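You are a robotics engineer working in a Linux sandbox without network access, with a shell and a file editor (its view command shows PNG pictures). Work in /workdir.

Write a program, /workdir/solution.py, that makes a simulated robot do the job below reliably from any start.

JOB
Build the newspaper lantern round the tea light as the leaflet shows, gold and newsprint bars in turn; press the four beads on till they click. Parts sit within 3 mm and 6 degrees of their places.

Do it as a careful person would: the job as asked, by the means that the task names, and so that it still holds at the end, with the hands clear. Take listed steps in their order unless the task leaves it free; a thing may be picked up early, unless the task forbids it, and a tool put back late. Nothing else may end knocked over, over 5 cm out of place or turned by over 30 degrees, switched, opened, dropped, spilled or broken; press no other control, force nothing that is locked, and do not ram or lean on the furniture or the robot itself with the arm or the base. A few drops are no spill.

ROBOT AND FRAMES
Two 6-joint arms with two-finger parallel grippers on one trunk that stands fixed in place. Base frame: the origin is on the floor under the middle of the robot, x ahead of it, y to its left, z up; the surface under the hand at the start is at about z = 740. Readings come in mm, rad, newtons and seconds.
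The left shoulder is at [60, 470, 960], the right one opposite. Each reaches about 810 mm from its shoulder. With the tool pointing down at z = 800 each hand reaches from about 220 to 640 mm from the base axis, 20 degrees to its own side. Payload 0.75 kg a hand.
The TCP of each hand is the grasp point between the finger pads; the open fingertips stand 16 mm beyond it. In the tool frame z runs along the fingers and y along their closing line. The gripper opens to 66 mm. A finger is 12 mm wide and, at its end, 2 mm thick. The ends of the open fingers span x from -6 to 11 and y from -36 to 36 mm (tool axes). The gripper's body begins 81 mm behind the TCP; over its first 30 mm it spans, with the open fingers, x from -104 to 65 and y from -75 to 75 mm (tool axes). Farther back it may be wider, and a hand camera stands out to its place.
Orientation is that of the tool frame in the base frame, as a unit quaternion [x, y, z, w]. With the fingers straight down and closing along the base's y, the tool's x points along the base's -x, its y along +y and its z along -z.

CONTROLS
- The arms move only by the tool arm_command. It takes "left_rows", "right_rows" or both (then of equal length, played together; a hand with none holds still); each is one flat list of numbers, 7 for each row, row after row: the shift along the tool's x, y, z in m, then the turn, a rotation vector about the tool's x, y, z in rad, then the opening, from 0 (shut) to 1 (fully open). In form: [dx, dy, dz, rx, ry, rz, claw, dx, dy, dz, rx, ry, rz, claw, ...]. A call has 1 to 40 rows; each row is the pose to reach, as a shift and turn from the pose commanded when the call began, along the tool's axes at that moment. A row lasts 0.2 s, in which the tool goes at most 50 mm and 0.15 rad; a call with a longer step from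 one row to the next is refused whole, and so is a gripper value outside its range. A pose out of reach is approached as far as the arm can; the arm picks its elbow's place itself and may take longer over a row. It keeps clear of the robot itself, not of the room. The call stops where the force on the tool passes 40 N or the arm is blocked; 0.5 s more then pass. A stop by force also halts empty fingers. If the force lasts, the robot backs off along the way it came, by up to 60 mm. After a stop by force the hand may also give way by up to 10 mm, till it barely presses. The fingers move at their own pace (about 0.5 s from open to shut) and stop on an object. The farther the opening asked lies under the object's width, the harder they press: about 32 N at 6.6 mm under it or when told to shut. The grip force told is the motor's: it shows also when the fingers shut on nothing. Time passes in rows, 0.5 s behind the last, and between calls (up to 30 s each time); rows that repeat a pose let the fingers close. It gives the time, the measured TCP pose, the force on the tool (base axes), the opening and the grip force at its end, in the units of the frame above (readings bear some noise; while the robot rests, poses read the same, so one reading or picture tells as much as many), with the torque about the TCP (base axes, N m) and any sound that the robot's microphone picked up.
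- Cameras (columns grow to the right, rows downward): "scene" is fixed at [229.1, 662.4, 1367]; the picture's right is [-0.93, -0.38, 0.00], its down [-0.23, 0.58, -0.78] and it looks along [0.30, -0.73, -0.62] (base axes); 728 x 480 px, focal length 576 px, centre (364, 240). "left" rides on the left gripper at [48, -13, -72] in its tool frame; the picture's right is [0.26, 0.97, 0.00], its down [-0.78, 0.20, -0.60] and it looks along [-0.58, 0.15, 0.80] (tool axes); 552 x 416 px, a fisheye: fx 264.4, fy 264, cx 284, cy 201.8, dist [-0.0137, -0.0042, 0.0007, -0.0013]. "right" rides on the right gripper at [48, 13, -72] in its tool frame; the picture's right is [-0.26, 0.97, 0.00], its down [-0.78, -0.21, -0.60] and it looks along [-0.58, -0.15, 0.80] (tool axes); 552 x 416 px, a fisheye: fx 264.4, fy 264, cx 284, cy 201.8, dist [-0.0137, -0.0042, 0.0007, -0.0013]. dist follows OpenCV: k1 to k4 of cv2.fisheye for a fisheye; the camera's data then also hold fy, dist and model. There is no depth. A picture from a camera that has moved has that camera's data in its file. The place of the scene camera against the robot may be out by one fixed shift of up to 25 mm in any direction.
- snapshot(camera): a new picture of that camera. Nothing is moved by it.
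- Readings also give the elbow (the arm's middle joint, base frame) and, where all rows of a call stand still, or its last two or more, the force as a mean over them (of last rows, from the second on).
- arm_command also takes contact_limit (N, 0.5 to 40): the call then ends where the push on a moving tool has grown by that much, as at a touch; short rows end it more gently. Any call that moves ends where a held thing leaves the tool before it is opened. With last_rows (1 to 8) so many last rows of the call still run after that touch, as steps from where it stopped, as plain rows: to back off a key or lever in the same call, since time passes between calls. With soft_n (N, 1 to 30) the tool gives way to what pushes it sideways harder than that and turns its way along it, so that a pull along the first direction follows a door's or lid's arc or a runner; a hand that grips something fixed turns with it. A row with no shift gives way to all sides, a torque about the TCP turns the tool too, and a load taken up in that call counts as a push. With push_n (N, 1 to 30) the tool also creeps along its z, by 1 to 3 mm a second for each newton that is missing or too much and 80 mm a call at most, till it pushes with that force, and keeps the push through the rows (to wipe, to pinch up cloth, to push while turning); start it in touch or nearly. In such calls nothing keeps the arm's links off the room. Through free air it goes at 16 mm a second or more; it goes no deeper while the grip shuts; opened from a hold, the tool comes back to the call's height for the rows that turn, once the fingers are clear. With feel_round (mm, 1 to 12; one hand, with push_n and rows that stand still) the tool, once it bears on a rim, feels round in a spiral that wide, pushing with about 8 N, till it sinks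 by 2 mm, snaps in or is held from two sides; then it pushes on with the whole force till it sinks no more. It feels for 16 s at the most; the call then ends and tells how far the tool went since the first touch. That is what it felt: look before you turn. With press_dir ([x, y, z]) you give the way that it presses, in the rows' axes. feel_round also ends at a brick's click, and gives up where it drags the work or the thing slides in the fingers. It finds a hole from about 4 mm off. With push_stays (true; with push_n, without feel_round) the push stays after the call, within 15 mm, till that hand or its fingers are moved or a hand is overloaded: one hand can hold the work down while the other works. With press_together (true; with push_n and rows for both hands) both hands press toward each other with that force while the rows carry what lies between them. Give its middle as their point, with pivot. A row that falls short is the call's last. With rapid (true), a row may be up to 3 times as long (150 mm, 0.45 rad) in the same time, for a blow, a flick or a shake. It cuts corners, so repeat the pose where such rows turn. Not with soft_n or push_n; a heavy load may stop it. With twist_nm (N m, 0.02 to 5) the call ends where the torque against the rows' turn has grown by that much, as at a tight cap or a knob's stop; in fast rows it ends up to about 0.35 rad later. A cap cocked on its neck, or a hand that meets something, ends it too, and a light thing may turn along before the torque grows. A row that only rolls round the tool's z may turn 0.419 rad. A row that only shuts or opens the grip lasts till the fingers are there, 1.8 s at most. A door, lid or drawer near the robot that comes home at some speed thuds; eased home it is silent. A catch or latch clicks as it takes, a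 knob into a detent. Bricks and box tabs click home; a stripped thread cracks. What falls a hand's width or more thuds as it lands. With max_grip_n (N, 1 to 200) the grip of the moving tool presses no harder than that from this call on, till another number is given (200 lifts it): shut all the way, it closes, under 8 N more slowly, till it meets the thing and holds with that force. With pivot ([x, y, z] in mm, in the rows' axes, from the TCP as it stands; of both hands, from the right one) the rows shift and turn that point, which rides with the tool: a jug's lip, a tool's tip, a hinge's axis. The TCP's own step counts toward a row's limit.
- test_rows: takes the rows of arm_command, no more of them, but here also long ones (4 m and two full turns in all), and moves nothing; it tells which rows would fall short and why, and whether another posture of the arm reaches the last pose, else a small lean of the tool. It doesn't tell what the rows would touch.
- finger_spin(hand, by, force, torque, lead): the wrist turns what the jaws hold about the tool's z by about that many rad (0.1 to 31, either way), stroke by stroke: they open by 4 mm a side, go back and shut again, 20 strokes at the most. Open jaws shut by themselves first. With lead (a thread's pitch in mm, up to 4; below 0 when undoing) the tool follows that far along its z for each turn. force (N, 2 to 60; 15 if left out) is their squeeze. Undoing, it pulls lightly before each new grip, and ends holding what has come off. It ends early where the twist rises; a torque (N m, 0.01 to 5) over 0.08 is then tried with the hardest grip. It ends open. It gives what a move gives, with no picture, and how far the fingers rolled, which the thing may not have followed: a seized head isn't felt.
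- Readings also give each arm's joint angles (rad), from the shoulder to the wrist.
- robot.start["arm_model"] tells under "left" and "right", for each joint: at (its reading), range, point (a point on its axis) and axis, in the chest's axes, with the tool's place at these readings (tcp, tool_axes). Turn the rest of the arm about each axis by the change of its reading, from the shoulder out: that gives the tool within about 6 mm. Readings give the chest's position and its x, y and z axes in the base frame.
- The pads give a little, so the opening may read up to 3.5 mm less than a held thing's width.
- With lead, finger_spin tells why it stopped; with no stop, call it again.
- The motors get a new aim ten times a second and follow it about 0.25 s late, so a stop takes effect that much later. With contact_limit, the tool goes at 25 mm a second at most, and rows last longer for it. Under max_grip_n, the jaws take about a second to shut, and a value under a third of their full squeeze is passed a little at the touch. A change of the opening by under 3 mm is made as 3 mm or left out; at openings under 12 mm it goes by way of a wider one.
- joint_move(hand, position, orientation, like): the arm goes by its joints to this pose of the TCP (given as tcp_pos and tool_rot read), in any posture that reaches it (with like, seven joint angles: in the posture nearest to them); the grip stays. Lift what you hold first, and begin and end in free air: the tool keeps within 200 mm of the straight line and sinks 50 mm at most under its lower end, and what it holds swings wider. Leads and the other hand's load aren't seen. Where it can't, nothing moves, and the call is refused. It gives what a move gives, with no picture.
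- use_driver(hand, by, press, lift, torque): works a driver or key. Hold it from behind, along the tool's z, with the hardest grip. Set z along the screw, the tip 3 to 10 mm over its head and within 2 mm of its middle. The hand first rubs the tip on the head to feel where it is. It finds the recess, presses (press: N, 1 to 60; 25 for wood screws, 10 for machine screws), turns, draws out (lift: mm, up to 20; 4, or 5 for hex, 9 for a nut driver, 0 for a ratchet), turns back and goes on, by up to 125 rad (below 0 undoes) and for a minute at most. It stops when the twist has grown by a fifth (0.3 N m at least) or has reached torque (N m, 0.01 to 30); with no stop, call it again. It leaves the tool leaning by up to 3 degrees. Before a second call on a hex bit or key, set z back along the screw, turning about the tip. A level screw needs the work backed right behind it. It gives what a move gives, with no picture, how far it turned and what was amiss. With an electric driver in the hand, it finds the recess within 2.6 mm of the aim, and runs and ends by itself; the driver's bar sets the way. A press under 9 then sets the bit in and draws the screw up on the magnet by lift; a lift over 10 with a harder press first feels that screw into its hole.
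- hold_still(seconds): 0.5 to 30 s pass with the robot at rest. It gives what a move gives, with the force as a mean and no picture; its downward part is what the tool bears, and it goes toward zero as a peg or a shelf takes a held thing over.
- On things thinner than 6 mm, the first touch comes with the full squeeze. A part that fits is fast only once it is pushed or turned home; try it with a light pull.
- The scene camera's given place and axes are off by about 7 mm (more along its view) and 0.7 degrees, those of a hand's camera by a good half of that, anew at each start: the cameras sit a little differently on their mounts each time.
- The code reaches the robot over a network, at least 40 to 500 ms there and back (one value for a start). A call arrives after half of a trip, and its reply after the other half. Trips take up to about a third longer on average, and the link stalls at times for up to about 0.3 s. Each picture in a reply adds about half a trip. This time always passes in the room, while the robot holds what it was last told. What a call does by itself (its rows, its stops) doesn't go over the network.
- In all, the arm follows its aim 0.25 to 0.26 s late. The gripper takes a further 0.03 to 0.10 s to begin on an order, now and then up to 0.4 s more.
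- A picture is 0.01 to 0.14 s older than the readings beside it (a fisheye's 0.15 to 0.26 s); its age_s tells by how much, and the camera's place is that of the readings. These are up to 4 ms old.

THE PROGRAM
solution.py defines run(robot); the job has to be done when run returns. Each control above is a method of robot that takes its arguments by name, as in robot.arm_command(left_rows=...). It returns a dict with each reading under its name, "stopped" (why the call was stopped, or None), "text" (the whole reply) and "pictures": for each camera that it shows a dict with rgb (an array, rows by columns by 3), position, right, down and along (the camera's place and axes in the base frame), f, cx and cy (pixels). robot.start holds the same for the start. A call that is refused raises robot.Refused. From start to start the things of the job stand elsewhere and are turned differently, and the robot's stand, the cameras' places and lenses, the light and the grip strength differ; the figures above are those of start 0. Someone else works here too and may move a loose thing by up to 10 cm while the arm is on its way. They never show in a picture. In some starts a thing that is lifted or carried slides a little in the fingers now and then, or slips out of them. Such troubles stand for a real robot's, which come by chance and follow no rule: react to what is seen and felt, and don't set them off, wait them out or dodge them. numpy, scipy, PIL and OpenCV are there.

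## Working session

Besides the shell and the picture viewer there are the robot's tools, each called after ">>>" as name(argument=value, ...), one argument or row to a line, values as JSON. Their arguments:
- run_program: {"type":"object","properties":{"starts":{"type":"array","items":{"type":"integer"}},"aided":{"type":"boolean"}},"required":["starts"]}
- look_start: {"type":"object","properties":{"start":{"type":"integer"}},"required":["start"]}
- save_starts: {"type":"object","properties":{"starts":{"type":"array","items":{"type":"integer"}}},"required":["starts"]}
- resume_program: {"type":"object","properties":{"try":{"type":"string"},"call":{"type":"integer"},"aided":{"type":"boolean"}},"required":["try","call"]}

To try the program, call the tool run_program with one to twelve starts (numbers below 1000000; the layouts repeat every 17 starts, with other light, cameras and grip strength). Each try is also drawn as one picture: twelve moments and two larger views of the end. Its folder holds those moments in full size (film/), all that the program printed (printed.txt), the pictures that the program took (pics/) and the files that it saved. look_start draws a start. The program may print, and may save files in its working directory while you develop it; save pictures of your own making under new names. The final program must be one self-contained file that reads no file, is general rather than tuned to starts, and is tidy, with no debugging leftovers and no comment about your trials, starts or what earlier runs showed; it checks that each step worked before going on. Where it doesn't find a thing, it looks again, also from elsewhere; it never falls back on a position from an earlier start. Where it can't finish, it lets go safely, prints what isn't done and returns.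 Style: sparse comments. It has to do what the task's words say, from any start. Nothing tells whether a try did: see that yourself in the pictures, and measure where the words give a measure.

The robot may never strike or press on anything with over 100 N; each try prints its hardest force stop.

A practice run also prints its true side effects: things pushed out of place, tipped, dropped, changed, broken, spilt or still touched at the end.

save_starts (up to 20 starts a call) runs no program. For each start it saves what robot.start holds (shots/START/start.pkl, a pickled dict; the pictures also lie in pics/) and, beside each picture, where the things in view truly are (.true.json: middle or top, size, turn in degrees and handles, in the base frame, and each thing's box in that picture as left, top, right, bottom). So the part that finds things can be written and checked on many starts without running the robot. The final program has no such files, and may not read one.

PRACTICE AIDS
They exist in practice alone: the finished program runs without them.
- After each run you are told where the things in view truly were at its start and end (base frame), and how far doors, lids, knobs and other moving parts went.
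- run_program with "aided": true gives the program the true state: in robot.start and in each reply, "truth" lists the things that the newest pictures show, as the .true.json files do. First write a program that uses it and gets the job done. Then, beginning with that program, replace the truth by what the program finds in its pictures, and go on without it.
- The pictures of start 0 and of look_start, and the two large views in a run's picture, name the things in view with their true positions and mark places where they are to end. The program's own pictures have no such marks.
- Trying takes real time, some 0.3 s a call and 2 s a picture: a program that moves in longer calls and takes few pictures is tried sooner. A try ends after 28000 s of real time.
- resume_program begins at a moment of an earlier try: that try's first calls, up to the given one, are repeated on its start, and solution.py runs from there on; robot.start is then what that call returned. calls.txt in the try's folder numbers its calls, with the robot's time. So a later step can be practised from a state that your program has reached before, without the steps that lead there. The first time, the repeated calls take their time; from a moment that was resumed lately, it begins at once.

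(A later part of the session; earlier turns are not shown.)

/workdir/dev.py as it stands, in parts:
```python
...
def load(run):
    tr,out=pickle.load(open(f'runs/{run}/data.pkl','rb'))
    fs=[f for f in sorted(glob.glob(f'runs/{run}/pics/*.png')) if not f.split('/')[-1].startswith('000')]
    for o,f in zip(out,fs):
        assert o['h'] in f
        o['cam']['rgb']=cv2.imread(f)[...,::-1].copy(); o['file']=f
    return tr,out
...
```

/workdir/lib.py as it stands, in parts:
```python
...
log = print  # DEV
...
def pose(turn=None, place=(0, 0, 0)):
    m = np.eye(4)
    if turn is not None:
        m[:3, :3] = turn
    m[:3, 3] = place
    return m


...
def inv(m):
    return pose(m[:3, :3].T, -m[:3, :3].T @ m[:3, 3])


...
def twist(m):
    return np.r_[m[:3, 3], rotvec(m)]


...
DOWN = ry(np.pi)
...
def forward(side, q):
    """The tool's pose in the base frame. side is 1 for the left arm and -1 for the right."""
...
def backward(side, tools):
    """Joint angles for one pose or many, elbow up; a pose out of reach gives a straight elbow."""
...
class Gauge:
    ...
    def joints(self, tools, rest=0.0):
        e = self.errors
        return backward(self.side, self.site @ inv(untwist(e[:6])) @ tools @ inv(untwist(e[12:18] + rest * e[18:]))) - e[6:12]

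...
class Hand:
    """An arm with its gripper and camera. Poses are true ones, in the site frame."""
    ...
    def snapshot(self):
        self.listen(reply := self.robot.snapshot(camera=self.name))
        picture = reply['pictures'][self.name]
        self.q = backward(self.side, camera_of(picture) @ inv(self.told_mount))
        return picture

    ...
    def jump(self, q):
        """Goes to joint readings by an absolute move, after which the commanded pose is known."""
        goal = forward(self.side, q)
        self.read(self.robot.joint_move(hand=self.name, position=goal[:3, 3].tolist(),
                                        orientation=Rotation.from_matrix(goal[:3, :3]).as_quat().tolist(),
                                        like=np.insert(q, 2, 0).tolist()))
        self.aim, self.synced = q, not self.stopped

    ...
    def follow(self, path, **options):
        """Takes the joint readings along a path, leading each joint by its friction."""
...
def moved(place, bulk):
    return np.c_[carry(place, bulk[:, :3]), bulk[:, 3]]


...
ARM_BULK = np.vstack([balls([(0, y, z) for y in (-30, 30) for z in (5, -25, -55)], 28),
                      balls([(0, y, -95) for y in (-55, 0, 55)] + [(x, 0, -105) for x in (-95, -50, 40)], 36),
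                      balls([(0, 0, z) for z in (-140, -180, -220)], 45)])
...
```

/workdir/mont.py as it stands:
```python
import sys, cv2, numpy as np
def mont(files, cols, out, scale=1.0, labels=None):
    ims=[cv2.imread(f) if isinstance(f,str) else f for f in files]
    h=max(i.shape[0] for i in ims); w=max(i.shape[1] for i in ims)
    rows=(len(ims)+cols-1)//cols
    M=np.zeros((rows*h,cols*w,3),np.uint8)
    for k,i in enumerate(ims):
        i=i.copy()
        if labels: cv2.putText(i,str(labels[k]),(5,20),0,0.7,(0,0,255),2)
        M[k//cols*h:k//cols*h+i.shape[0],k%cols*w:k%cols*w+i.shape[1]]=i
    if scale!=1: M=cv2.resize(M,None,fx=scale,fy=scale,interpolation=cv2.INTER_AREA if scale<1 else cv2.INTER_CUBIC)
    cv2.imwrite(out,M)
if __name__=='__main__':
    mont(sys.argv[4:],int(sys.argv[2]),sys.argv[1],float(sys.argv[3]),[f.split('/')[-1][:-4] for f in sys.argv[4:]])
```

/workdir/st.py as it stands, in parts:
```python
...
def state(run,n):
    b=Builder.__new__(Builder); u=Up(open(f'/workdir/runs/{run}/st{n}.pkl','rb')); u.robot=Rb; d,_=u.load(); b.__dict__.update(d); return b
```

```bash
cd /workdir; sed -n 231,460p src/k_job.py; cat aided.py x_full.py lg.sh st.py ed.py build.py
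```

```text
        part.handled += 1
        self.release(hand, max(loose, hand.width + 7), 45)
        self.lose(part, 'was set down')

    def release(self, hand, opening, rise):
        hand.let_go()
        hand.grip(opening)
        hand.line(raised(hand.tool, rise), 12)
        self.check(hand)

    def measure(self, hand):
        """Finds the foot and the held part in new pictures of both hands."""
        part, views = hand.load, [self.look(h) for h in self.hands]
        others = self.bodies() + [(BOARD, pose())]
        self.foot = Fit([(view, FOOT, view.blockers + others) for view in views], self.foot,
                        (0.6, 0.6, 0.2, 0.001, 0.001, 0.008), (4, 4), prior=pose()).place
        fits, near, far = [], (14, 7, 4, 4), (35, 20, 10, 4, 4)
        for reaches, rise in ((near, 0), (near, 6), (near, -6), (far, 0)):
            fits.append(self.fit(part, views, (3, 0.8, 3, 0.03, 0.12, 0.025), reaches, inv(part.grasp) @ shift(*TIP), rise))
            if fits[-1].cover > 0.75:
                break
        fit = max(fits, key=lambda fit: fit.cover * fit.count)
        if fit.cover < 0.45:
            part.misses += 1
            raise Trouble(f'a {part.kind.name} is not as it should be in the fingers')
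        part.place = fit.place
        log('  foot', twist(self.foot) * [1, 1, 1, 57, 57, 57], 'part', twist(part.place) * [1, 1, 1, 57, 57, 57])

    def watch(self, hand, tools):
        """Brings the other hand to watch the held part at the first of these tool poses, from a new side each time."""
        part, watcher = hand.load, self.other(hand)
        points = carry(tools[0] @ part.grasp, part.kind.bulk[::3, :3])
        sight = unit(carry(tools[0], hand.mount[:3, 3]) - points.mean(0))
        # Outlines show best against the board.
        behind = points[:, None] - AROUND * points[:, None, 2:] / AROUND[:, 2:]
        fees = 3 * (AROUND @ sight) ** 2 + 4 * np.mean(beyond_board(*behind.T[:2]) > -10, 1) * (part.kind is not BEAD)
        fees += sum(2 * np.maximum(AROUND @ side, 0) ** 8 for side in part.sides)
        self.vantage([watcher], points, AROUND, (170, 200, 240), fees, [hand.gauge.exact_joints(tool) for tool in tools])
        part.sides.append(unit(carry(watcher.tool, watcher.mount[:3, 3]) - points.mean(0)))

    def thread(self, hand, seat):
        """Brings the held part over its seat and lowers it until the posts, or the ring, have taken it."""
        part, kind = hand.load, hand.load.kind
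        touch, above = (z + kind.under - seat[2, 3] for z in (kind.mouth, POST_TOP + 14))
        # A bead that misses its post turns in the fingers, so it gets one short try.
        tries, hover, depth, near = (1, 3, 5.5, 0.9) if kind is BEAD else (3, 4, 10, 1.2)

        def goal(rise):
            return shift(z=rise) @ self.foot @ seat @ inv(part.grasp)

        self.travel(hand, goal(above))
        for _ in range(tries):
            self.watch(hand, [goal(rise) for rise in (touch, 0, above + 15)])
            if part.place[2, 3] > seat[2, 3] + touch + 25:
                hand.line(goal(touch + 14), 12)
                self.check(hand)
            self.measure(hand)
            for _ in range(4):
                hand.settle(goal(touch + hover), part.grasp[:3, 3], (0.6, 0.6, 1.5))
                self.check(hand)
                self.measure(hand)
                log('  offset', offset(part, self.foot @ seat))
                if offset(part, self.foot @ seat)[0] < near:
                    break
            hand.line(goal(max(touch - depth, -1)), 2.5)
            self.check(hand)
            self.measure(hand)
            aside, up = offset(part, self.foot @ seat)
            log('  entered', aside, up, touch)
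            if aside < 2.5 and up < touch - 2.5:
                return up
            hand.line(shift(z=depth + 7) @ hand.tool, 5)
            self.check(hand)
        part.misses += 1
        raise Trouble(f'a {kind.name} does not go into its place')

    def put(self, hand, seat, up):
        """Lowers a part that is so far up its posts and lets it go."""
        part = hand.load
        if up > 3:
            hand.line(shift(z=0.5 - up) @ hand.tool, 6)
            self.check(hand)
        part.seat, part.giver, part.clicked = seat, hand, hand.clicked
        self.release(hand, part.kind.hold.loose, POST_TOP + 14 + part.kind.under - seat[2, 3])

    def secure(self, part):
        """Looks whether a part that was let go sits in its seat, and pushes it home if need be."""
        hand, seat, kind = part.giver, self.foot @ part.seat, part.kind
        for closer in (False, True):
            views = list(self.close_views(seat)) if closer else [self.look(h) for h in self.hands]
            fit = self.fit(part, views, (1.5, 1.5, 4, 0.03, 0.06, 0.03), (10, 4, 4))
            if fit.cover > 0.4 and fit.count > 20:
                break
        if fit.cover > 0.25:
            part.place = fit.place
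        aside, up = offset(part, seat)
        log('  placed', aside, up)
        if fit.cover <= 0.25 or aside > 4.5:
            self.lose(part, 'did not stay in its place')
        if up > (6 if kind is BEAD else 4):
            tool = part.place @ inv(part.grasp)
            hand.opening = kind.hold.loose
            self.travel(hand, shift(z=POST_TOP + 25 - seat[2, 3]) @ tool)
            hand.settle(tool, TIP, (1.5, 1.2, 2), 2)
            self.check(hand)
            hand.grip(0)
            hand.take(part, part.hold, part.grasp)
            if kind is not BEAD:
                self.put(hand, part.seat, up)
        else:
            if kind is BEAD and not part.clicked:
                self.press(part, *PRESSES[part.presses % len(PRESSES)])
            part.done = part.clicked or kind is not BEAD
        if not part.done:
            raise Trouble(f'a {kind.name} is not home')

    def press(self, bead, opening, force):
        """Presses a bead home with the fingertips, shut or nearly so and set along the way that the arm yields."""
        centre, leans, plans = carry(self.foot @ bead.seat, 1.7 * UP), np.arange(-0.6, 0.61, 0.05), []
        for hand in self.hands:
            x, y, _ = centre - carry(inv(hand.gauge.site), (60, hand.side * 470, 0))
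            turns = [rz(np.arctan2(y, x) + a) @ rx(lean) @ DOWN for a in (-np.pi / 2, np.pi / 2) for lean in leans]
            tools = np.array([pose(turn, centre) @ shift(*-under_tips(turn, opening)) for turn in turns])
            cost, at = self.cheapest(hand, tools, 6 * np.tile(leans, 2) ** 2, (12,), self.bulk(bead), (-3, 15))
            plans.append((cost, hand, tools[at]))
        _, hand, tool = min(plans, key=first)
        point, bead.presses, hand.opening = carry(inv(tool), centre), bead.presses + 1, GAPE
        self.travel(hand, raised(tool, 25))
        self.look(hand)
        hand.opening, hand.clicked = opening, False
        hand.line(raised(tool, 13), 8)
        for _ in range(3):
            hand.settle(raised(tool, 3.5), point, (1, 0.5, 1), 3)
            self.check(hand)
            fit = self.fit(bead, [self.look(hand)], (1, 1, 1), (6,))
            miss = np.clip((carry(inv(hand.tool), fit.place[:3, 3]) - point)[1], -3, 3)
            log('  centred', miss, carry(inv(hand.tool), fit.place[:3, 3]) - point, carry(inv(hand.tool), centre) - point)
            if fit.cover < 0.55 or abs(miss) < 0.7:
                break
            tool = tool @ shift(y=(carry(inv(tool), fit.place[:3, 3]) - point)[1])
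        hand.line(tool, 1.5)
        # Each joint is led by just what a straight push asks of it, so that the tips don't roll the bead.
        start, per_newton = hand.aim, -hand.slopes(point)[2] / 1000 / STIFFNESS
        hand.send([start + share * force * per_newton for share in (0.2, 0.4, 0.6, 0.8, 1, 1, 1, 0.5, 0)])
        log('  press', opening, force, hand.name, 'lean', tool[2, 1], hand.clicked, carry(hand.tool, point) - centre)
        bead.clicked, hand.opening = hand.clicked, opening and BEAD.hold.loose
        hand.line(raised(tool, 25), 12)
        self.check(hand)

    def advance(self, kind, seats):
        """Does the next thing toward having parts of a kind in all these seats."""
        hand = next((hand for hand in self.hands if hand.load), None)
        seated = [part for part in self.parts if part.seat is not None and not part.hand]
        free = [seat for seat in seats if not any(part.seat is seat for part in seated)]
        waiting = [part for part in seated if not part.done and (part.presses < 3 or not free)]
        if waiting and not hand:
            return self.secure(min(waiting, key=lambda part: part.presses))
        hand = hand or self.fetch(kind, free)
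        part, part.seat = hand.load, None
        if kind is BEAD:
            self.inspect(hand)
        tools = self.foot @ part.goal @ kind.turns @ inv(part.grasp)
        cost, turn = self.cheapest(hand, tools, steep(tools), *self.release_terms(part, part.goal))
        log('  release cost', round(cost, 1))
        if part.kind is not kind or hand.width > kind.hold.widths[1] or cost > patience(part) + 3 or part.misses > 1 + 2 * part.handled:
            return self.set_down(hand)
        hand.clicked = False
        self.put(hand, part.goal, self.thread(hand, part.goal @ kind.turns[turn]))

    def draw_back(self):
        """Lifts the hands, and what they hold, clear of the work."""
        for hand in self.hands:
            lowest = hand.load.bulk[:, 2].min() if hand.load else carry(hand.tool, TIP)[2]
            rise = (POST_TOP + 15 if beyond_foot(*hand.tool[:2, 3]) < 10 else 35) - lowest
            if rise > 8:
                hand.line(shift(z=rise + 5) @ hand.tool, 10)
                self.check(hand)

    def done(self, seat):
        return any(part.seat is seat and part.done for part in self.parts)

    def build(self):
        for kind, seats in STEPS:
            troubles = []
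            while not all(self.done(seat) for seat in seats):
                try:
                    self.draw_back()
                    wanting = not any(part.kind is kind and not part.done for part in self.parts)
                    if self.lost and (self.stale or wanting) and len(self.free_hands()) == 2:
                        self.survey()
                    if kind is LIGHT and len(self.free_hands()) == 2:
                        self.clear_the_back()
                    self.advance(kind, seats)
                except Trouble as trouble:
                    log('TROUBLE', trouble)
                    troubles.append(trouble)
                    if len(troubles) > 6 + 4 * len(seats):
                        raise

    def leave(self):
        """Sets down what is still held and takes the hands away."""
        steps = [self.draw_back] + [partial(self.set_down, hand) for hand in self.hands if hand.load]
        for step in steps + [partial(self.park, hand) for hand in self.hands]:
            with suppress(Trouble, self.robot.Refused):
                step()


def run(robot):
    builder = Builder(robot)
    try:
        for hand in builder.hands:
            builder.calibrate(hand)
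            builder.locate(hand)
        builder.build()
    except (Trouble, robot.Refused) as trouble:
        missing = [kind.name for kind, seats in STEPS for seat in seats if not builder.done(seat)]
        print(f'Stopped because {trouble}. Not in place: {", ".join(missing)}.')
    builder.leave()
# dev scaffolding: truth, logging
import sys,pickle,time; sys.path.insert(0,'/workdir')
import lib
from lib import *
np.set_printoptions(precision=2,suppress=True,linewidth=200)
KIND={'gold bar':GOLD_BAR,'newsprint bar':NEWS_BAR,'bangle crown':CROWN,'battery tea light':LIGHT,'top bead':BEAD}
BYNAME={k.name:k for k in KIND.values()}
def truth(tr,S): return [(KIND[t['name']],pose(rz(np.radians(t['yaw'])),np.array(t['centre'])-S[:3,3]+[0,0,{LIGHT:-18}.get(KIND[t['name']],0)]),t['tilt']) for t in tr if t['name'] in KIND]
LOG=[None]; CUR=[None]
def flog(*a):
    if LOG[0]: print(*[round(float(x),2) if isinstance(x,(float,np.floating)) else (np.array(x) if isinstance(x,tuple) else x) for x in a],file=LOG[0],flush=True)
lib.log=flog
class Spy:
    def __init__(s,robot):
        s.r=robot; s.Refused=robot.Refused; s.start=robot.start; s.truth=robot.start.get('truth',[]); s.n=0; s.t=robot.start.get('time_s',0); s.events=[]
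        if s.t!=0 or 'left_width' not in s.start: s.start=pickle.load(open('/workdir/shots/0/start.pkl','rb'))
    def __getattr__(s,name):
        def f(**k):
            r=getattr(s.r,name)(**k); s.truth=r.get('truth',s.truth); s.n+=1; s.t=r.get('time_s',s.t)
            t=[l for l in r['text'].split('\n') if 'hear' in l]
            if t or r.get('stopped'): flog('  !!',s.n,name,r.get('stopped'),t); s.events.append((s.n,(r.get('stopped') or '')[:60],t))
            return r
        return f
SEATS=[s for k,ss in STEPS for s in ss]
HOLDS=[h for k in KINDS for h in k.holds]
class Pk(pickle.Pickler):
    def persistent_id(s,o):
        if isinstance(o,Kind): return ('k',o.name)
        if isinstance(o,Hold): return ('h',HOLDS.index(o))
        if isinstance(o,Spy): return ('r',0)
        if isinstance(o,View): return ('v',0)
        if isinstance(o,np.ndarray):
            for i,x in enumerate(SEATS):
                if x is o: return ('s',i)
class Up(pickle.Unpickler):
    def persistent_load(s,p): return {'k':lambda:BYNAME[p[1]],'h':lambda:HOLDS[p[1]],'r':lambda:s.robot,'v':lambda:None,'s':lambda:SEATS[p[1]]}[p[0]]()
class Dev(Builder):
    """The real program; the truth, if there, is only logged."""
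    def __init__(s,robot):
        LOG[0]=open('log.txt','w'); super().__init__(Spy(robot)); s.book=[]; s.t0=time.time(); s.S=None; s.notes=[]
        F=[t['centre'] for t in s.robot.truth if t['name']=='lantern foot']
        if F: s.S=shift(F[0][0],F[0][1],752)
    def say(s,part,P=None):
        P=part.place if P is None else P
        T=[t for t in truth(s.robot.truth,s.S) if t[0] is part.kind] if s.S is not None else []
        if not T: return ''
        k,p,t=min(T,key=lambda a:np.linalg.norm(a[1][:3,3]-P[:3,3])); return f"TRUE {p[:3,3]} yaw {np.degrees(yaw_of(p)):.0f} tilt {t}"
    def fit(s,part,*a,**k):
        f=super().fit(part,*a,**k); flog('     ',f.place[:3,3],s.say(part,f.place),'call',s.robot.n); return f
    def lies(s,part,*a):
        super().lies(part,*a); flog('  lies',part.kind.name,part.place[:3,3],'yaw %.0f tilt %.0f'%(np.degrees(yaw_of(part.place)),np.degrees(np.arccos(part.place[2,2].clip(-1,1)))),s.say(part))
    def lose(s,part,how):
        s.notes.append(f'{part.kind.name} {how} @{s.robot.n}'); flog('  lose',s.say(part)); super().lose(part,how)
    def look(s,h,*a):
        v=super().look(h,*a)
        s.book.append(dict(n=s.robot.n if not a else 0,h=h.name,cam=dict(f=v.focal[0],fy=v.focal[1],cx=v.centre[0],cy=v.centre[1],dist=v.dist),camera=v.camera,tools=[x.tool for x in s.hands],widths=[x.width for x in s.hands],truth=s.robot.truth,S=s.S,foot=s.foot,parts=[(p.kind.name,p.place,p.hand and p.hand.name) for p in s.parts]))
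        return v
    def advance(s,kind,seats):
        flog('----- call',s.robot.n,'sim %.0f real %.0f'%(s.robot.t,time.time()-s.t0)); s.dump(f'st{s.robot.n}.pkl'); s.save()
        super().advance(kind,seats)
    def dump(s,name):
        for h in s.hands: h.reply={k:v for k,v in h.reply.items() if k!='pictures'}
        with open(name,'wb') as f: Pk(f).dump(({k:v for k,v in s.__dict__.items() if k not in('book','t0')},s.robot.n))
    def restore(s,name):
        u=Up(open(name,'rb')); u.robot=s.robot; d,s.robot.n=u.load(); s.__dict__.update(d)
        for p in s.parts+s.lost: p.views=[]
    def save(s): pickle.dump(s.book,open('log.pkl','wb'))
    def prepare(s):
        for h in s.hands: s.calibrate(h); s.locate(h)
    def go(s,f):
        import traceback
        try: f(); print('END ok',end=' ')
        except (Trouble,s.robot.Refused) as t: print('GAVE UP',t,end=' ')
        except Exception: print(traceback.format_exc()[-900:]); flog(traceback.format_exc())
        try: s.leave()
        finally: s.save()
        print('sim %.0f real %.0f'%(s.robot.t,time.time()-s.t0),s.notes)
import sys; sys.path.insert(0,'/workdir')
from aided import *
CAP=3000
class X(Dev):
    def advance(s,kind,seats):
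        if time.time()-s.t0>CAP: raise s.robot.Refused('cap')
        super().advance(kind,seats)
    def press(s,bead,opening,force):
        k=[p for p in s.parts if p.kind is BEAD and p.seat is not None].index(bead) if bead.presses else None
        if not bead.presses: bead.k=sum(p.presses>0 for p in s.parts)
        opening,force=((0,14),(12,14),(0,14),(7,14))[(bead.k+bead.presses)%4]
        super().press(bead,opening,force+2*(bead.presses//2))
        s.robot.snapshot(camera='scene'); flog('  press after',s.say(bead))
def run(robot):
    b=X(robot)
    def job(): b.prepare(); b.build()
    b.go(job)
#!/bin/bash
# lg.sh run [from to]: condensed log
awk -v a=${2:-0} -v b=${3:-99999} '/^----- call/{n=$3} /call [0-9]+$/{n=$NF} {if(n>=a&&n<=b)print}' runs/$1/log.txt | grep -E "${4:-^-----|=====|shut|entered|placed|TROUBLE|hole in|release cost|set down|press|!!|study|lose|confirm|closer}" | sed 's/  */ /g' | cut -c1-170
# load a dumped builder state offline
from aided import *
import lib
class Rb:
    class Refused(Exception): pass
    n=0; truth=[]
def state(run,n):
    b=Builder.__new__(Builder); u=Up(open(f'/workdir/runs/{run}/st{n}.pkl','rb')); u.robot=Rb; d,_=u.load(); b.__dict__.update(d); return b
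def sub(f,a,b,n=1):
    s=open('/workdir/src/'+f).read(); assert s.count(a)>=1,(f,a); assert n!=1 or s.count(a)==1,(f,a,s.count(a)); open('/workdir/src/'+f,'w').write(s.replace(a,b))
def between(f,a,b,new):
    s=open('/workdir/src/'+f).read(); assert s.count(a)==1,(f,a,s.count(a)); i=s.index(a); j=s.index(b,i+1) if b else len(s); open('/workdir/src/'+f,'w').write(s[:i]+new+s[j:])
import glob
src=''.join(open(f).read() for f in sorted(glob.glob('/workdir/src/*.py')))
open('/workdir/lib.py','w').write(src)
```

```bash
cd /workdir; ls runs | tail -8; ./lg.sh 025_start11 425 570 '.' | grep -v '^ *fit\|^ *\[' | head -150
```

```text
024_start18
024_start19
024_start23
024_start25
025_start11
025_start13
025_start14
025_start8
 hole 0.0 [-0.73 -0.64 -0.22]
 lies bead [-172.72 -69.2 -5.49] yaw 0 tilt 0 TRUE [-172. -69. -4.] yaw -110 tilt 0
 vantage right 0.81 [ 0.38 0.6 1.66 0.79 1.02 -2.03]
 look right [ 0.15 2.12 0.37 -0.65 0.54 -0.17] 0.88 159
 vantage left 1.04 [ 1.29 1.07 0.94 -1.12 0.77 -0.23]
 tight route [-5.88 -2.09]
 look left [ 0.73 0.8 -0.85 -0.13 0.11 -0.34] 0.97 122
 study bead 0.66 [-49.12 -93.22 7. 0. 0. 0. ]
 hole 0.0 [ 0.59 0.81 -0.01]
 lies bead [-50.21 -93.23 8.08] yaw 0 tilt 0 TRUE [-49. -93. 8.] yaw 86 tilt 0
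 vantage right 3.02 [ 0.99 0.42 2.4 -2.32 0.69 1.05]
 look right [ 0.3 -1.15 0.23 0.15 0.15 0.05] 0.99 115
 hole 0.0 [ 0.59 0.81 -0.01]
 lies bead [-49.76 -93.41 7.96] yaw 0 tilt 0 TRUE [-49. -93. 8.] yaw 86 tilt 0
 vantage right 4.8 [0.46 1.04 0.83 0.55 1.79 2.89]
 look right [-0.2 0.18 0.49 0.06 -0.04 0.01] 0.98 120
 hole 0.0 [ 0.59 0.81 -0.01]
 lies bead [-49.76 -93.41 7.96] yaw 0 tilt 0 TRUE [-49. -93. 8.] yaw 86 tilt 0
===== bead 0.5 right 0 [-49.76 -93.41 7.96 0. 0. 0. ] [ 0. 0. -3. 0. -0. 1.05]
 look right [-0.08 -0.12 0.17 0.08 -0. 0.1 ] 0.83 110
 settle [ 54.59 26.64 176.39]
 settle [ 55.37 17.54 170.29]
 settle [ 61.14 -13.58 156.6 ]
 look right [-0.37 0.25 0.35 0.05 -0.03 -0.1 ] 0.99 117
 settle [ 87.81 -87.83 190.91]
 settle [ 90.24 -71.15 165.91]
 settle [ 86.12 -81.22 177.75]
 look right [-0.36 0.03 -0.95 0.1 -0.08 -0.08] 0.98 100
 settle [ 87.08 -49.85 131.82]
 settle [ 85.67 -77.97 153.9 ]
 settle [ 96.46 -33.99 104.67]
 look right [-0.23 -1.41 0.47 0.44 -0. -0.16] 0.91 146
 shut 0.0 [ 65.85 -39.08 124.49 5.03 -14.38 -111.78]
 lose TRUE [-49. -93. 8.] yaw 86 tilt 0
TROUBLE a bead was not caught
 vantage right 0.42 [0.78 0.56 1.31 0.09 1.47 0.78]
 look right [-0.23 0.06 0.27 -0.22 0.15 0.21] 0.97 160
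 vantage right 0.49 [0.37 0.73 1.08 0.5 1.3 1.84]
 look right [-0.53 0.44 -0.29 0.15 0.03 -0.23] 0.99 154
 find bead 0.63 [-51.2 -92.8 7. 0. 0. 0. ]
 hole 0.0 [-0.6 0.44 0.67]
 lies bead [-51.55 -92.63 6.76] yaw 0 tilt 0 TRUE [-49. -93. 8.] yaw 86 tilt 0
----- call 468 sim 819 real 1400
 vantage right 0.65 [ 0.61 0.74 1.38 -0.27 1.56 2.66]
 look right [-0.21 0.09 0.08 -0.02 -0. 0.07] 0.98 156
 vantage right 0.8 [ 0.79 0.36 2.12 -0.8 0.88 2.2 ]
 look right [-0.56 -0.05 0.65 0.01 0.02 -0.13] 0.98 204
 study bead 0.48 [ -42.88 -259.45 7. 0. 0. 0. ]
 hole 0.0 [-0.36 -0.86 0.36]
 lies bead [ -41.16 -260.25 8.66] yaw 0 tilt 0 TRUE [ -40. -260. 8.] yaw 130 tilt 0
 vantage right 0.82 [ 0.79 0.36 2.12 -0.8 0.88 2.2 ]
 look right [-0.52 0.2 -0.12 0.02 -0.1 -0.05] 0.99 204
 hole 0.0 [-0.36 -0.86 0.36]
 lies bead [ -41.16 -260.25 8.66] yaw 0 tilt 0 TRUE [ -40. -260. 8.] yaw 130 tilt 0
 vantage right 0.84 [ 0.79 0.36 2.12 -0.8 0.88 2.2 ]
 look right [-0.55 0.47 -0.16 -0.07 -0.08 0.01] 0.99 206
 hole 0.0 [-0.36 -0.86 0.36]
 lies bead [ -41.16 -260.25 8.66] yaw 0 tilt 0 TRUE [ -40. -260. 8.] yaw 130 tilt 0
===== bead 0.8 right 0 [ -41.16 -260.25 8.66 0. 0. 0. ] [-0.43 -0.12 -2.97 -0.02 0.15 0.26]
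 look right [-0.58 -0.23 -0.81 -0.11 0.02 0.62] 0.99 173
 settle [ 31.39 105.66 189.45]
 settle [145.76 -15.12 237.13]
 settle [126.48 53.63 134.72]
 look right [-0.07 -0.03 -0.09 0.11 0.01 -0.23] 1.0 111
 settle [196.41 -40.39 206.75]
 settle [178.56 63.54 128.03]
 settle [219.31 -9.45 189.19]
 look right [-0.24 0.3 -0.04 -0.03 -0.03 -0.04] 1.0 98
 settle [ 203.6 -113.82 286.61]
 settle [ 154.37 -132.24 262.58]
 settle [ 111.94 -161.43 251.38]
 look right [ 0.36 -0.01 -0.02 0.03 0.08 0.15] 0.95 77
 shut 0.0 [-138.68 -183.16 223.2 -24.71 -4.61 165.48]
 lose TRUE [ -40. -260. 8.] yaw 130 tilt 0
TROUBLE a bead was not caught
 vantage right 0.52 [0.44 0.06 2.07 0.19 0.95 1.92]
 look right [-0.44 0.5 -0.23 -0.34 -0.22 0.23] 1.0 69
 vantage right 0.43 [0.08 0.68 1.18 0.44 1.47 0.77]
 look right [ 0.12 -0.1 0.07 0.08 0.06 -0.08] 1.0 69
 find bead 0.55 [ -40. -260. 7. 0. 0. 0.]
 hole 0.0 [-0.59 0.75 0.3 ]
 lies bead [ -40.05 -260.32 6.76] yaw 0 tilt 0 TRUE [ -40. -260. 8.] yaw 130 tilt 0
----- call 508 sim 899 real 1488
===== bead 0.9 right 0 [-172.72 -69.2 -5.49 0. 0. 0. ] [-0.45 0. -2.97 0.24 -0. 3.13]
 look right [ 0.19 -0.39 -0.05 0.16 0.12 0.28] 1.0 74
 lose TRUE [-172. -69. -4.] yaw -110 tilt 0
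TROUBLE a bead is not where it was
 vantage right 0.42 [0.57 0.48 1.5 0.35 1.34 0.44]
 look right [-0.35 -0.18 -0. -0.02 -0.23 0.33] 0.99 87
 vantage left 0.45 [0.84 0.68 1.13 0.21 1.37 0.77]
 look left [-1.49 1.46 -1.16 -0.26 -0.2 -0.08] 0.99 178
 find bead 0.59 [-173.3 -70. -5. 0. 0. 0. ]
 hole 0.0 [-0.19 -0.59 0.79]
 lies bead [-173. -70.09 -5.06] yaw 0 tilt 0 TRUE [-172. -69. -4.] yaw -110 tilt 0
----- call 515 sim 911 real 1507
 vantage right 0.73 [ 1.36 0.5 1.92 -0.7 1. 2.24]
 look right [ 0.19 0.07 0.05 0. 0.12 -0.16] 0.97 88
 vantage right 0.73 [ 1.36 0.5 1.92 -0.7 1. 2.24]
 look right [ 0.04 0.18 -0.02 -0.06 0.02 -0.14] 0.99 88
 study bead 0.0 [-173. -70.09 -5. 0. 0. 0. ]
 lose TRUE [-172. -69. -4.] yaw -110 tilt 0
TROUBLE a bead is not where it was
 vantage right 0.43 [ 0.88 0.7 1.1 -0.09 1.66 0.12]
 look right [ 0.05 0.04 -0.1 0.04 0.04 -0.12] 0.99 89
 vantage left 0.46 [0.84 0.68 1.13 0.21 1.37 0.77]
 look left [ 0.47 0.45 -0.22 -0.01 0.15 -0.02] 0.97 177
 find bead 0.61 [-172.5 -70.8 -5. 0. 0. 0. ]
 hole 0.0 [-0.19 -0.59 0.79]
 lies bead [-173.02 -70.75 -5.08] yaw 0 tilt 0 TRUE [-172. -69. -4.] yaw -110 tilt 0
----- call 524 sim 926 real 1532
 vantage right 0.73 [ 1.36 0.5 1.92 -0.7 1. 2.24]
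 look right [-0.17 0.1 -0.23 -0.1 0.03 -0.13] 1.0 48
 vantage left 0.84 [ 1.42 0.88 1.24 -0.89 0.78 0.51]
 look left [-0.43 -0.8 0.06 -0. 0.13 -0.01] 0.96 158
 study bead 0.2 [-170.52 -69.95 -5. 0. 0. 0. ]
 lose TRUE [-172. -69. -4.] yaw -110 tilt 0
TROUBLE a bead is not where it was
 vantage right 0.49 [0.57 0.48 1.5 0.35 1.34 0.44]
 look right [-0.19 -0. -0.24 -0.02 -0.05 0.01] 1.0 48
 vantage left 0.46 [0.84 0.68 1.13 0.21 1.37 0.77]
 look left [-1.58 -0.41 1.04 -0.13 -0.17 0.35] 1.0 149
 vantage right 0.46 [0.25 0.3 1.8 0.29 1.3 0.13]
 look right [-0.15 0.03 -0.19 -0.04 -0.02 -0.01] 1.0 47
 vantage right 0.5 [0.41 0.68 1.14 0.4 1.28 1.07]
 look right [-0.15 0.01 -0.2 -0.02 -0.03 -0.01] 1.0 47
 vantage left 0.54 [0.6 0.8 0.98 0.42 1.12 2.03]
 look left [ 0.05 0.58 -0.28 -0.17 0.05 -0.09] 0.98 133
 vantage right 0.46 [0.08 0.68 1.18 0.44 1.47 0.77]
 look right [-0.09 -0.04 -0.19 0.01 0.03 -0.01] 1.0 47
 vantage left 0.44 [0.7 0.31 1.73 0.14 1.12 1.42]
 look left [-0.19 -1.39 0.07 0.32 -0.05 -0.24] 1.0 53
 vantage left 0.43 [0.4 0.45 1.6 0.45 0.86 1.69]
 look left [-0.49 1.79 -0.46 -0.66 -0.06 0.26] 1.0 115
 find bead 0.36 [-176.5 -73. -5. 0. 0. 0. ]
 vantage left 0.6 [ 1.24 0.81 1.13 -0.13 0.81 -0.99]
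 look left [-0.21 1.16 -0.18 -0.35 0.07 -0.75] 0.99 118
 vantage right 0.7 [ 0.65 0.32 2.03 0.61 0.82 -0.59]
 look right [-0.03 -0.03 -0.15 0.01 0.07 -0. ] 1.0 46
 closer 0.6 [-172.3 -70.5 -5. 0. 0. 0. ]
 hole 0.0 [-0.19 -0.59 0.79]
 lies bead [-172.96 -70.17 -5.11] yaw 0 tilt 0 TRUE [-172. -69. -4.] yaw -110 tilt 0
----- call 549 sim 969 real 1596
 vantage left 0.8 [ 1.4 0.89 1.17 -0.71 0.86 1.4 ]
 look left [ 0.25 -0.07 0.26 -0.11 0.11 0.37] 0.98 190
 vantage right 1.2 [ 0.58 0.41 2.1 1.01 0.76 -2.15]
 look right [-0.03 -0.47 -0.3 0.38 -0.03 0.04] 0.95 56
 study bead 0.63 [-170.46 -70.97 -5. 0. 0. 0. ]
 hole 0.0 [ 0.2 -0.62 0.76]
 lies bead [-172.76 -69.46 -4.47] yaw 0 tilt 0 TRUE [-172. -69. -4.] yaw -110 tilt 0
 vantage right 2.85 [ 1.14 1.06 0.88 -0.2 1.88 -2.49]
```

```bash
cd /workdir; sed -n '436,448p;550,561p' runs/025_start11/calls.txt | cut -c1-260; cat vw.py t42.py; ls runs/025_start11 | head -50
```

```text
436 735.1 s arm_command
437 735.2 s snapshot
438 736.6 s arm_command
439 738.0 s arm_command
440 738.9 s arm_command
441 740.1 s arm_command
442 742.3 s arm_command
443 743.1 s arm_command
444 744.7 s arm_command
445 748.6 s arm_command
446 749.6 s arm_command
447 749.7 s snapshot
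448 754.8 s arm_command
550 977.9 s arm_command
551 977.9 s snapshot
552 983.3 s arm_command
553 984.0 s arm_command
554 985.2 s arm_command
555 985.3 s snapshot
556 986.8 s arm_command
557 990.1 s arm_command
558 993.9 s joint_move
559 995.2 s arm_command
560 998.9 s joint_move
561 1005.6 s arm_command
# viewer for logged pictures of a run
import pickle,glob,cv2,numpy as np
from lib import *
import lib; lib.log=lambda *a:None
from mont import mont
from dev import draw
np.set_printoptions(precision=2,suppress=True,linewidth=200)
from aided import truth,BYNAME
class Run:
    def __init__(s,run):
        s.run=run; s.book=pickle.load(open(f'runs/{run}/log.pkl','rb'))
        calls=[int(l.split()[0]) for l in open(f'runs/{run}/calls.txt') if 'snapshot' in l]
        fs=[f for f in sorted(glob.glob(f'runs/{run}/pics/*.png')) if not f.split('/')[-1].startswith('000')]
        s.files=dict(zip(calls,sorted(fs,key=lambda f:int(f.split('/')[-1].split('_')[0])))); s.by={b['n']:b for b in s.book}
    def view(s,n):
        b=s.by[n]; v=View(dict(b['cam'],rgb=cv2.imread(s.files[n])[...,::-1].copy()),b['camera']); i=int(b['h']=='right')
        v.blockers=finger_bodies(b['tools'][i],b['widths'][i])+finger_bodies(b['tools'][1-i],b['widths'][1-i])+[(PALM,b['tools'][1-i])]
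        v.b=b; return v
    def crop(s,n,p,r=50,scale=4):
        v=s.view(n); x,y=v.project(np.array(p,float)); im=v.rgb[...,::-1].astype('u1')
        return cv2.warpAffine(im,np.array([[scale,0,scale*(r-x)],[0,scale,scale*(r-y)]]),(2*r*scale,2*r*scale),flags=cv2.INTER_CUBIC)
from vw import *
import sys
R=Run(sys.argv[1]); ims=[]
for n in map(int,sys.argv[2:]):
    v=R.view(n); b=v.b
    ims.append(draw(v,[(BOARD+FOOT,pose())]+v.blockers[:2]+[(k.shape,p) for k,p,t in truth(b['truth'],b['S'])],scale=2))
mont(ims,2,'v/a.png',0.85)
calls.txt
film
film.png
log.pkl
log.txt
pics
printed.txt
solution.py
st106.pkl
st108.pkl
st142.pkl
st149.pkl
st182.pkl
st190.pkl
st198.pkl
st206.pkl
st208.pkl
st24.pkl
st262.pkl
st264.pkl
st292.pkl
st294.pkl
st320.pkl
st322.pkl
st356.pkl
st358.pkl
st386.pkl
st388.pkl
st414.pkl
st416.pkl
st468.pkl
st508.pkl
st515.pkl
st524.pkl
st549.pkl
st557.pkl
st559.pkl
st595.pkl
st614.pkl
st626.pkl
st65.pkl
st665.pkl
st67.pkl
st710.pkl
st763.pkl
st801.pkl
st846.pkl
st889.pkl
```

```bash
cd /workdir; cat > t43.py <<'E'
from st import *
import pickle
b=state('025_start11',416); book=pickle.load(open('runs/025_start11/log.pkl','rb'))
for e in book:
    if 415<e['n']<470 or 545<e['n']<562:
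        i=int(e['h']=='right'); print(e['n'],e['h'],b.hands[i].gauge.joints(e['tools'][i]),e['tools'][i][:3,3])
S=pickle.load(open('shots/0/start.pkl','rb'))
for j in S['arm_model']['right']['joints'] if 'joints' in S['arm_model']['right'] else S['arm_model']['right']: print(j)
E
python t43.py; grep -n "vantage" runs/025_start11/log.txt | sed -n '1,3p' >/dev/null; ./lg.sh 025_start11 415 436 'vantage|tight'; ./lg.sh 025_start11 549 600 'vantage|tight|!!|TROUBLE|====='
```

```text
416 right [ 0.4   0.85  0.96  0.85  1.48 -1.84] [ 42.01 -57.93 154.99]
418 left [ 1.39  0.88  1.17 -0.69  0.88  1.41] [-199.53  -38.57   55.72]
421 right [ 0.57  0.4   2.09  1.01  0.76 -2.17] [-144.69 -103.28   60.17]
423 right [ 1.14  1.05  0.9  -0.18  1.86 -2.49] [-178.68  -16.32   44.82]
425 right [ 1.43  0.39  2.26 -1.65  0.97  0.62] [-184.35  -48.56  112.17]
427 right [ 0.47  0.42  1.5   0.56  1.07 -1.72] [  0.46 -97.77 179.9 ]
429 left [ 1.28  1.05  0.97 -1.11  0.78 -0.2 ] [-92.69 -69.11  62.36]
432 right [ 1.05  0.27  2.22 -1.9   0.74  0.51] [-67.99 -79.77 154.2 ]
435 right [0.53 1.   0.44 0.4  1.98 3.04] [ 18.55 -80.3  182.46]
437 right [0.57 0.97 0.35 0.34 2.03 3.03] [ 11.23 -70.68 216.35]
447 right [0.5  0.72 0.95 0.32 1.66 3.05] [  13.3  -114.08  176.77]
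454 right [0.39 0.68 0.95 0.23 1.72 1.96] [  41.04 -181.03  197.54]
462 right [0.47 0.83 0.9  0.2  1.57 1.38] [  52.34 -133.24  123.82]
466 right [0.3  0.87 0.35 0.33 1.99 2.69] [  90.87 -192.08  266.85]
468 right [0.29 0.56 0.91 0.33 1.72 3.04] [  57.94 -202.33  272.01]
546 left [ 1.15  0.74  1.23 -0.07  0.79 -0.86] [-150.01  -12.33   88.56]
549 right [-0.92 -0.18  1.02  0.71  2.2   1.03] [-182.19 -520.93  539.66]
551 left [ 1.33  0.84  1.2  -0.59  0.92  1.47] [-175.23  -13.01   58.47]
555 right [-0.67 -0.2   1.18  0.71  1.94  0.84] [-116.03 -475.76  517.82]
at
range
point
axis
slides
tcp
tool_axes
 vantage left 0.76 [ 1.4 0.88 1.17 -0.71 0.87 1.4 ]
 vantage right 1.0 [ 0.58 0.41 2.1 1.01 0.76 -2.15]
 vantage right 2.02 [ 1.14 1.06 0.88 -0.2 1.89 -2.49]
 vantage right 5.06 [ 1.47 0.45 2.45 -1.86 0.85 1.05]
 vantage right 0.81 [ 0.38 0.6 1.66 0.79 1.02 -2.03]
 vantage left 1.04 [ 1.29 1.07 0.94 -1.12 0.77 -0.23]
 tight route [-5.88 -2.09]
 vantage right 3.02 [ 0.99 0.42 2.4 -2.32 0.69 1.05]
 vantage right 4.8 [0.46 1.04 0.83 0.55 1.79 2.89]
 vantage left 0.8 [ 1.4 0.89 1.17 -0.71 0.86 1.4 ]
 vantage right 1.2 [ 0.58 0.41 2.1 1.01 0.76 -2.15]
 vantage right 2.85 [ 1.14 1.06 0.88 -0.2 1.88 -2.49]
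 !! 557 arm_command stopped in row 14 (right hand): the force on the tool passed its limit at 73 N (the readings are from after the stop); the commanded pose is now the m
TROUBLE stopped in row 14 (right hand): the force on the tool passed its limit at 73 N (the readings are from after the stop); the commanded pose is now the measured one
===== bead 0.6 right 0 [-172.76 -69.46 -4.47 0. 0. 0. ] [ 0. 0. -3. 0. -0. 0.]
 !! 559 arm_command stopped in row 4 (right hand): the force on the tool passed its limit at 40 N (the readings are from after the stop); the commanded pose is now the me
TROUBLE stopped in row 4 (right hand): the force on the tool passed its limit at 40 N (the readings are from after the stop); the commanded pose is now the measured one
===== bead 0.6 right 0 [-172.76 -69.46 -4.47 0. 0. 0. ] [ 0. 0. -3. 0. -0. 0.]
 vantage left 2.0 [ 0.79 0.63 2.1 2.5 1.14 -2.13]
 vantage left 2.22 [0.68 0.79 1.61 1.9 0.96 0.01]
TROUBLE a bead does not go into its place
 vantage left 1.96 [ 0.79 0.64 2.1 2.5 1.14 -2.13]
 vantage left 2.82 [0.49 0.87 1.23 1.45 1.29 1.8 ]
```

```bash
cd /workdir; cat > t43.py <<'E'
from st import *
import pickle
b=state('025_start11',416)
h=b.hands[1]; print(h.gauge.site[:3,3])
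for q in ([1.47,0.45,2.45,-1.86,0.85,1.05],[1.43,0.39,2.26,-1.65,0.97,0.62],[1.14,1.06,0.88,-0.2,1.89,-2.49]):
    T=forward(-1,np.array(q)); print(T); B=moved(T,ARM_BULK); print(B[np.argmin(B[:,0]-B[:,3])])
S=pickle.load(open('shots/0/start.pkl','rb'))
print(S['arm_model']['right']['range'])
for s in range(17):
    import json,glob
    t=json.load(open(glob.glob(f'shots/{s}/pics/*scene.true.json')[0])); t=t if isinstance(t,list) else t.get('things',t)
    print(s,[x['centre'] for x in t if x['name']=='lantern foot'],end=' ')
E
python t43.py
```

```text
[440. -50. 752.]
[[   0.48   -0.45    0.75  236.17]
 [  -0.86   -0.42    0.29 -157.17]
 [   0.19   -0.79   -0.59  795.2 ]
 [   0.      0.      0.      1.  ]]
[  70.46 -221.32  924.9    45.  ]
[[   0.39   -0.33    0.86  275.29]
 [  -0.86   -0.47    0.21 -121.23]
 [   0.34   -0.82   -0.47  856.98]
 [   0.      0.      0.      1.  ]]
[  86.16 -166.5   959.84   45.  ]
[[  0.86   0.5   -0.09 280.1 ]
 [  0.33  -0.68  -0.65 -81.3 ]
 [ -0.39   0.53  -0.75 795.74]
 [  0.     0.     0.     1.  ]]
[207.92 -44.43 911.85  36.  ]
[[-3.05433, 3.05433], [-1.81514, 1.22173], [0.0, 0.0], [0.03491, 3.10669], [-3.05433, 3.05433], [-1.8326, 2.19911], [-3.05433, 3.05433]]
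0 [[508.0, -10.0, 797.0]] 1 [[458.0, -60.0, 797.0]] 2 [[508.0, -10.0, 797.0]] 3 [[458.0, -60.0, 797.0]] 4 [[508.0, -10.0, 797.0]] 5 [[458.0, -60.0, 797.0]] 6 [[458.0, -60.0, 797.0]] 7 [[458.0, -60.0, 797.0]] 8 [[458.0, -10.0, 797.0]] 9 [[458.0, -60.0, 797.0]] 10 [[408.0, -110.0, 797.0]] 11 [[458.0, -60.0, 797.0]] 12 [[458.0, -10.0, 797.0]] 13 [[508.0, -10.0, 797.0]] 14 [[458.0, -60.0, 797.0]] 15 [[508.0, -10.0, 797.0]] 16 [[508.0, -10.0, 797.0]] 
```

View /workdir/runs/025_start11/film.png

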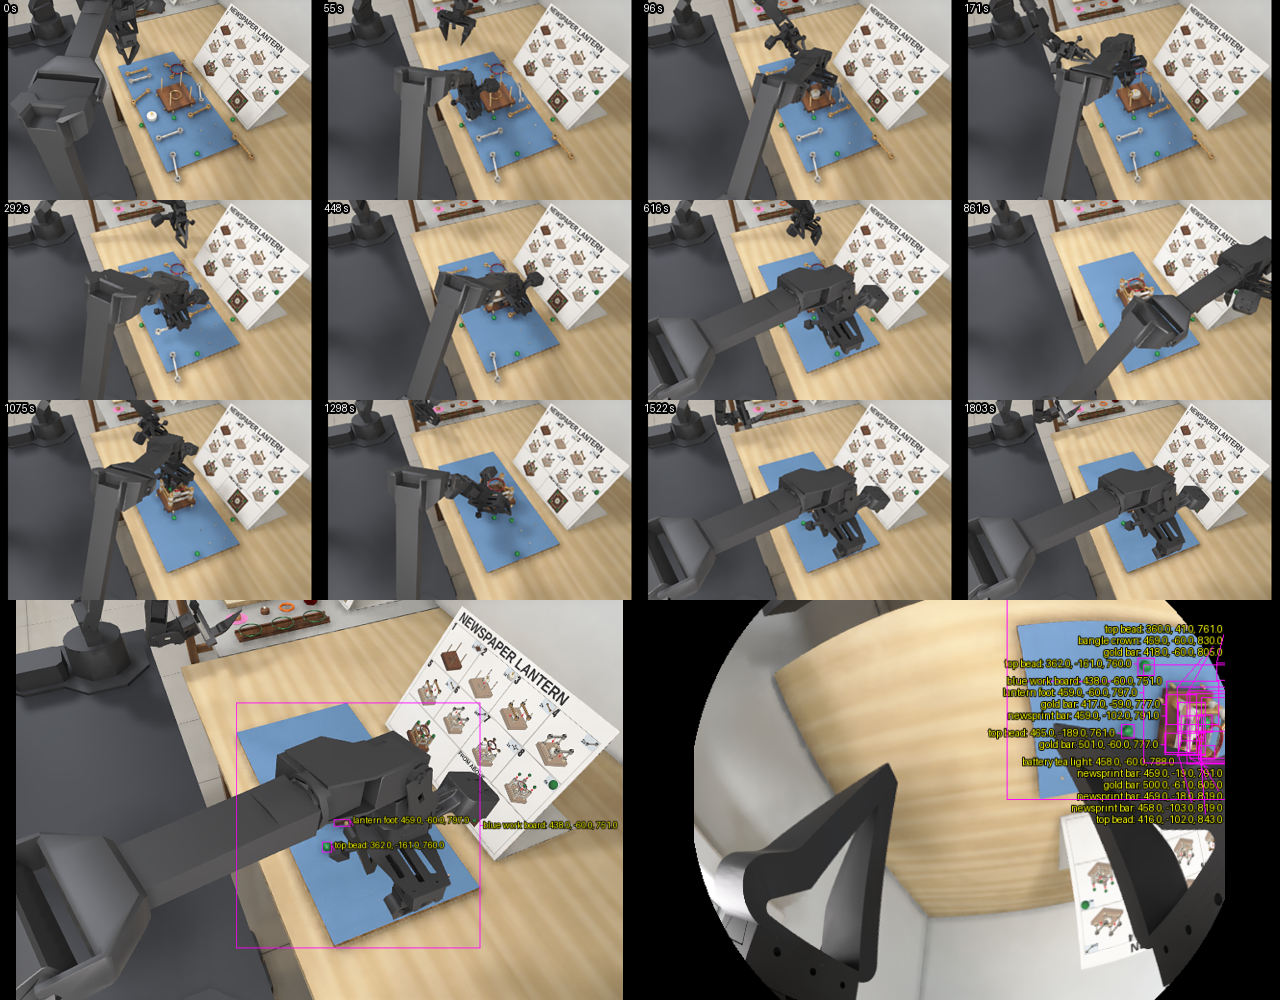

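```bash
cd /workdir; cat > solution.py <<'E'
import sys; sys.path.insert(0,'/workdir')
from aided import *
def run(robot):
    h=Hand(robot,'right'); h.jump(backward(-1,pose(DOWN,(330,-150,1000))))
    def test(T):
        last=forward(-1,h.aim); r=np.r_[twist(inv(last)@T)/[1000,1000,1000,1,1,1],1]
        return robot.test_rows(right_rows=r.tolist())['text']
    print(test(pose(DOWN,(150,-150,780)))[:600])
    ok=test(pose(DOWN,(330,-150,900))); print(ok[:300])
    good=lambda T: test(T)[:25]==ok[:25]
    for y in (-150,0):
      for x in (100,170):
        lo,hi=700,1000
        for _ in range(7):
            m=(lo+hi)/2
            if good(pose(DOWN,(x,y,m))): hi=m
            else: lo=m
        print('x',x,'y',y,'lowest tcp z',hi)
      for z in (770,810):
        lo,hi=100,330
        for _ in range(7):
            m=(lo+hi)/2
            if good(pose(DOWN,(m,y,z))): hi=m
            else: lo=m
        print('z',z,'y',y,'least x',hi)
    h.follow([np.array([1.14,.8,1.2,-0.2,1.5,-1])]); print(h.reply['text'][:200])
    q=np.array([1.47,0.45,2.45,-1.86,0.85,1.05]); q0=h.q
    h.follow([q0+(q-q0)*s-np.sin(np.pi*s)*np.array([0,.3,0,0,0,0]) for s in np.linspace(0,1,12)[1:]]); print(h.q,h.aim); print(h.reply['text'][:900]); print(list(h.reply))
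    robot.snapshot(camera='scene')
E
python build.py
```

```text
(no output)
```

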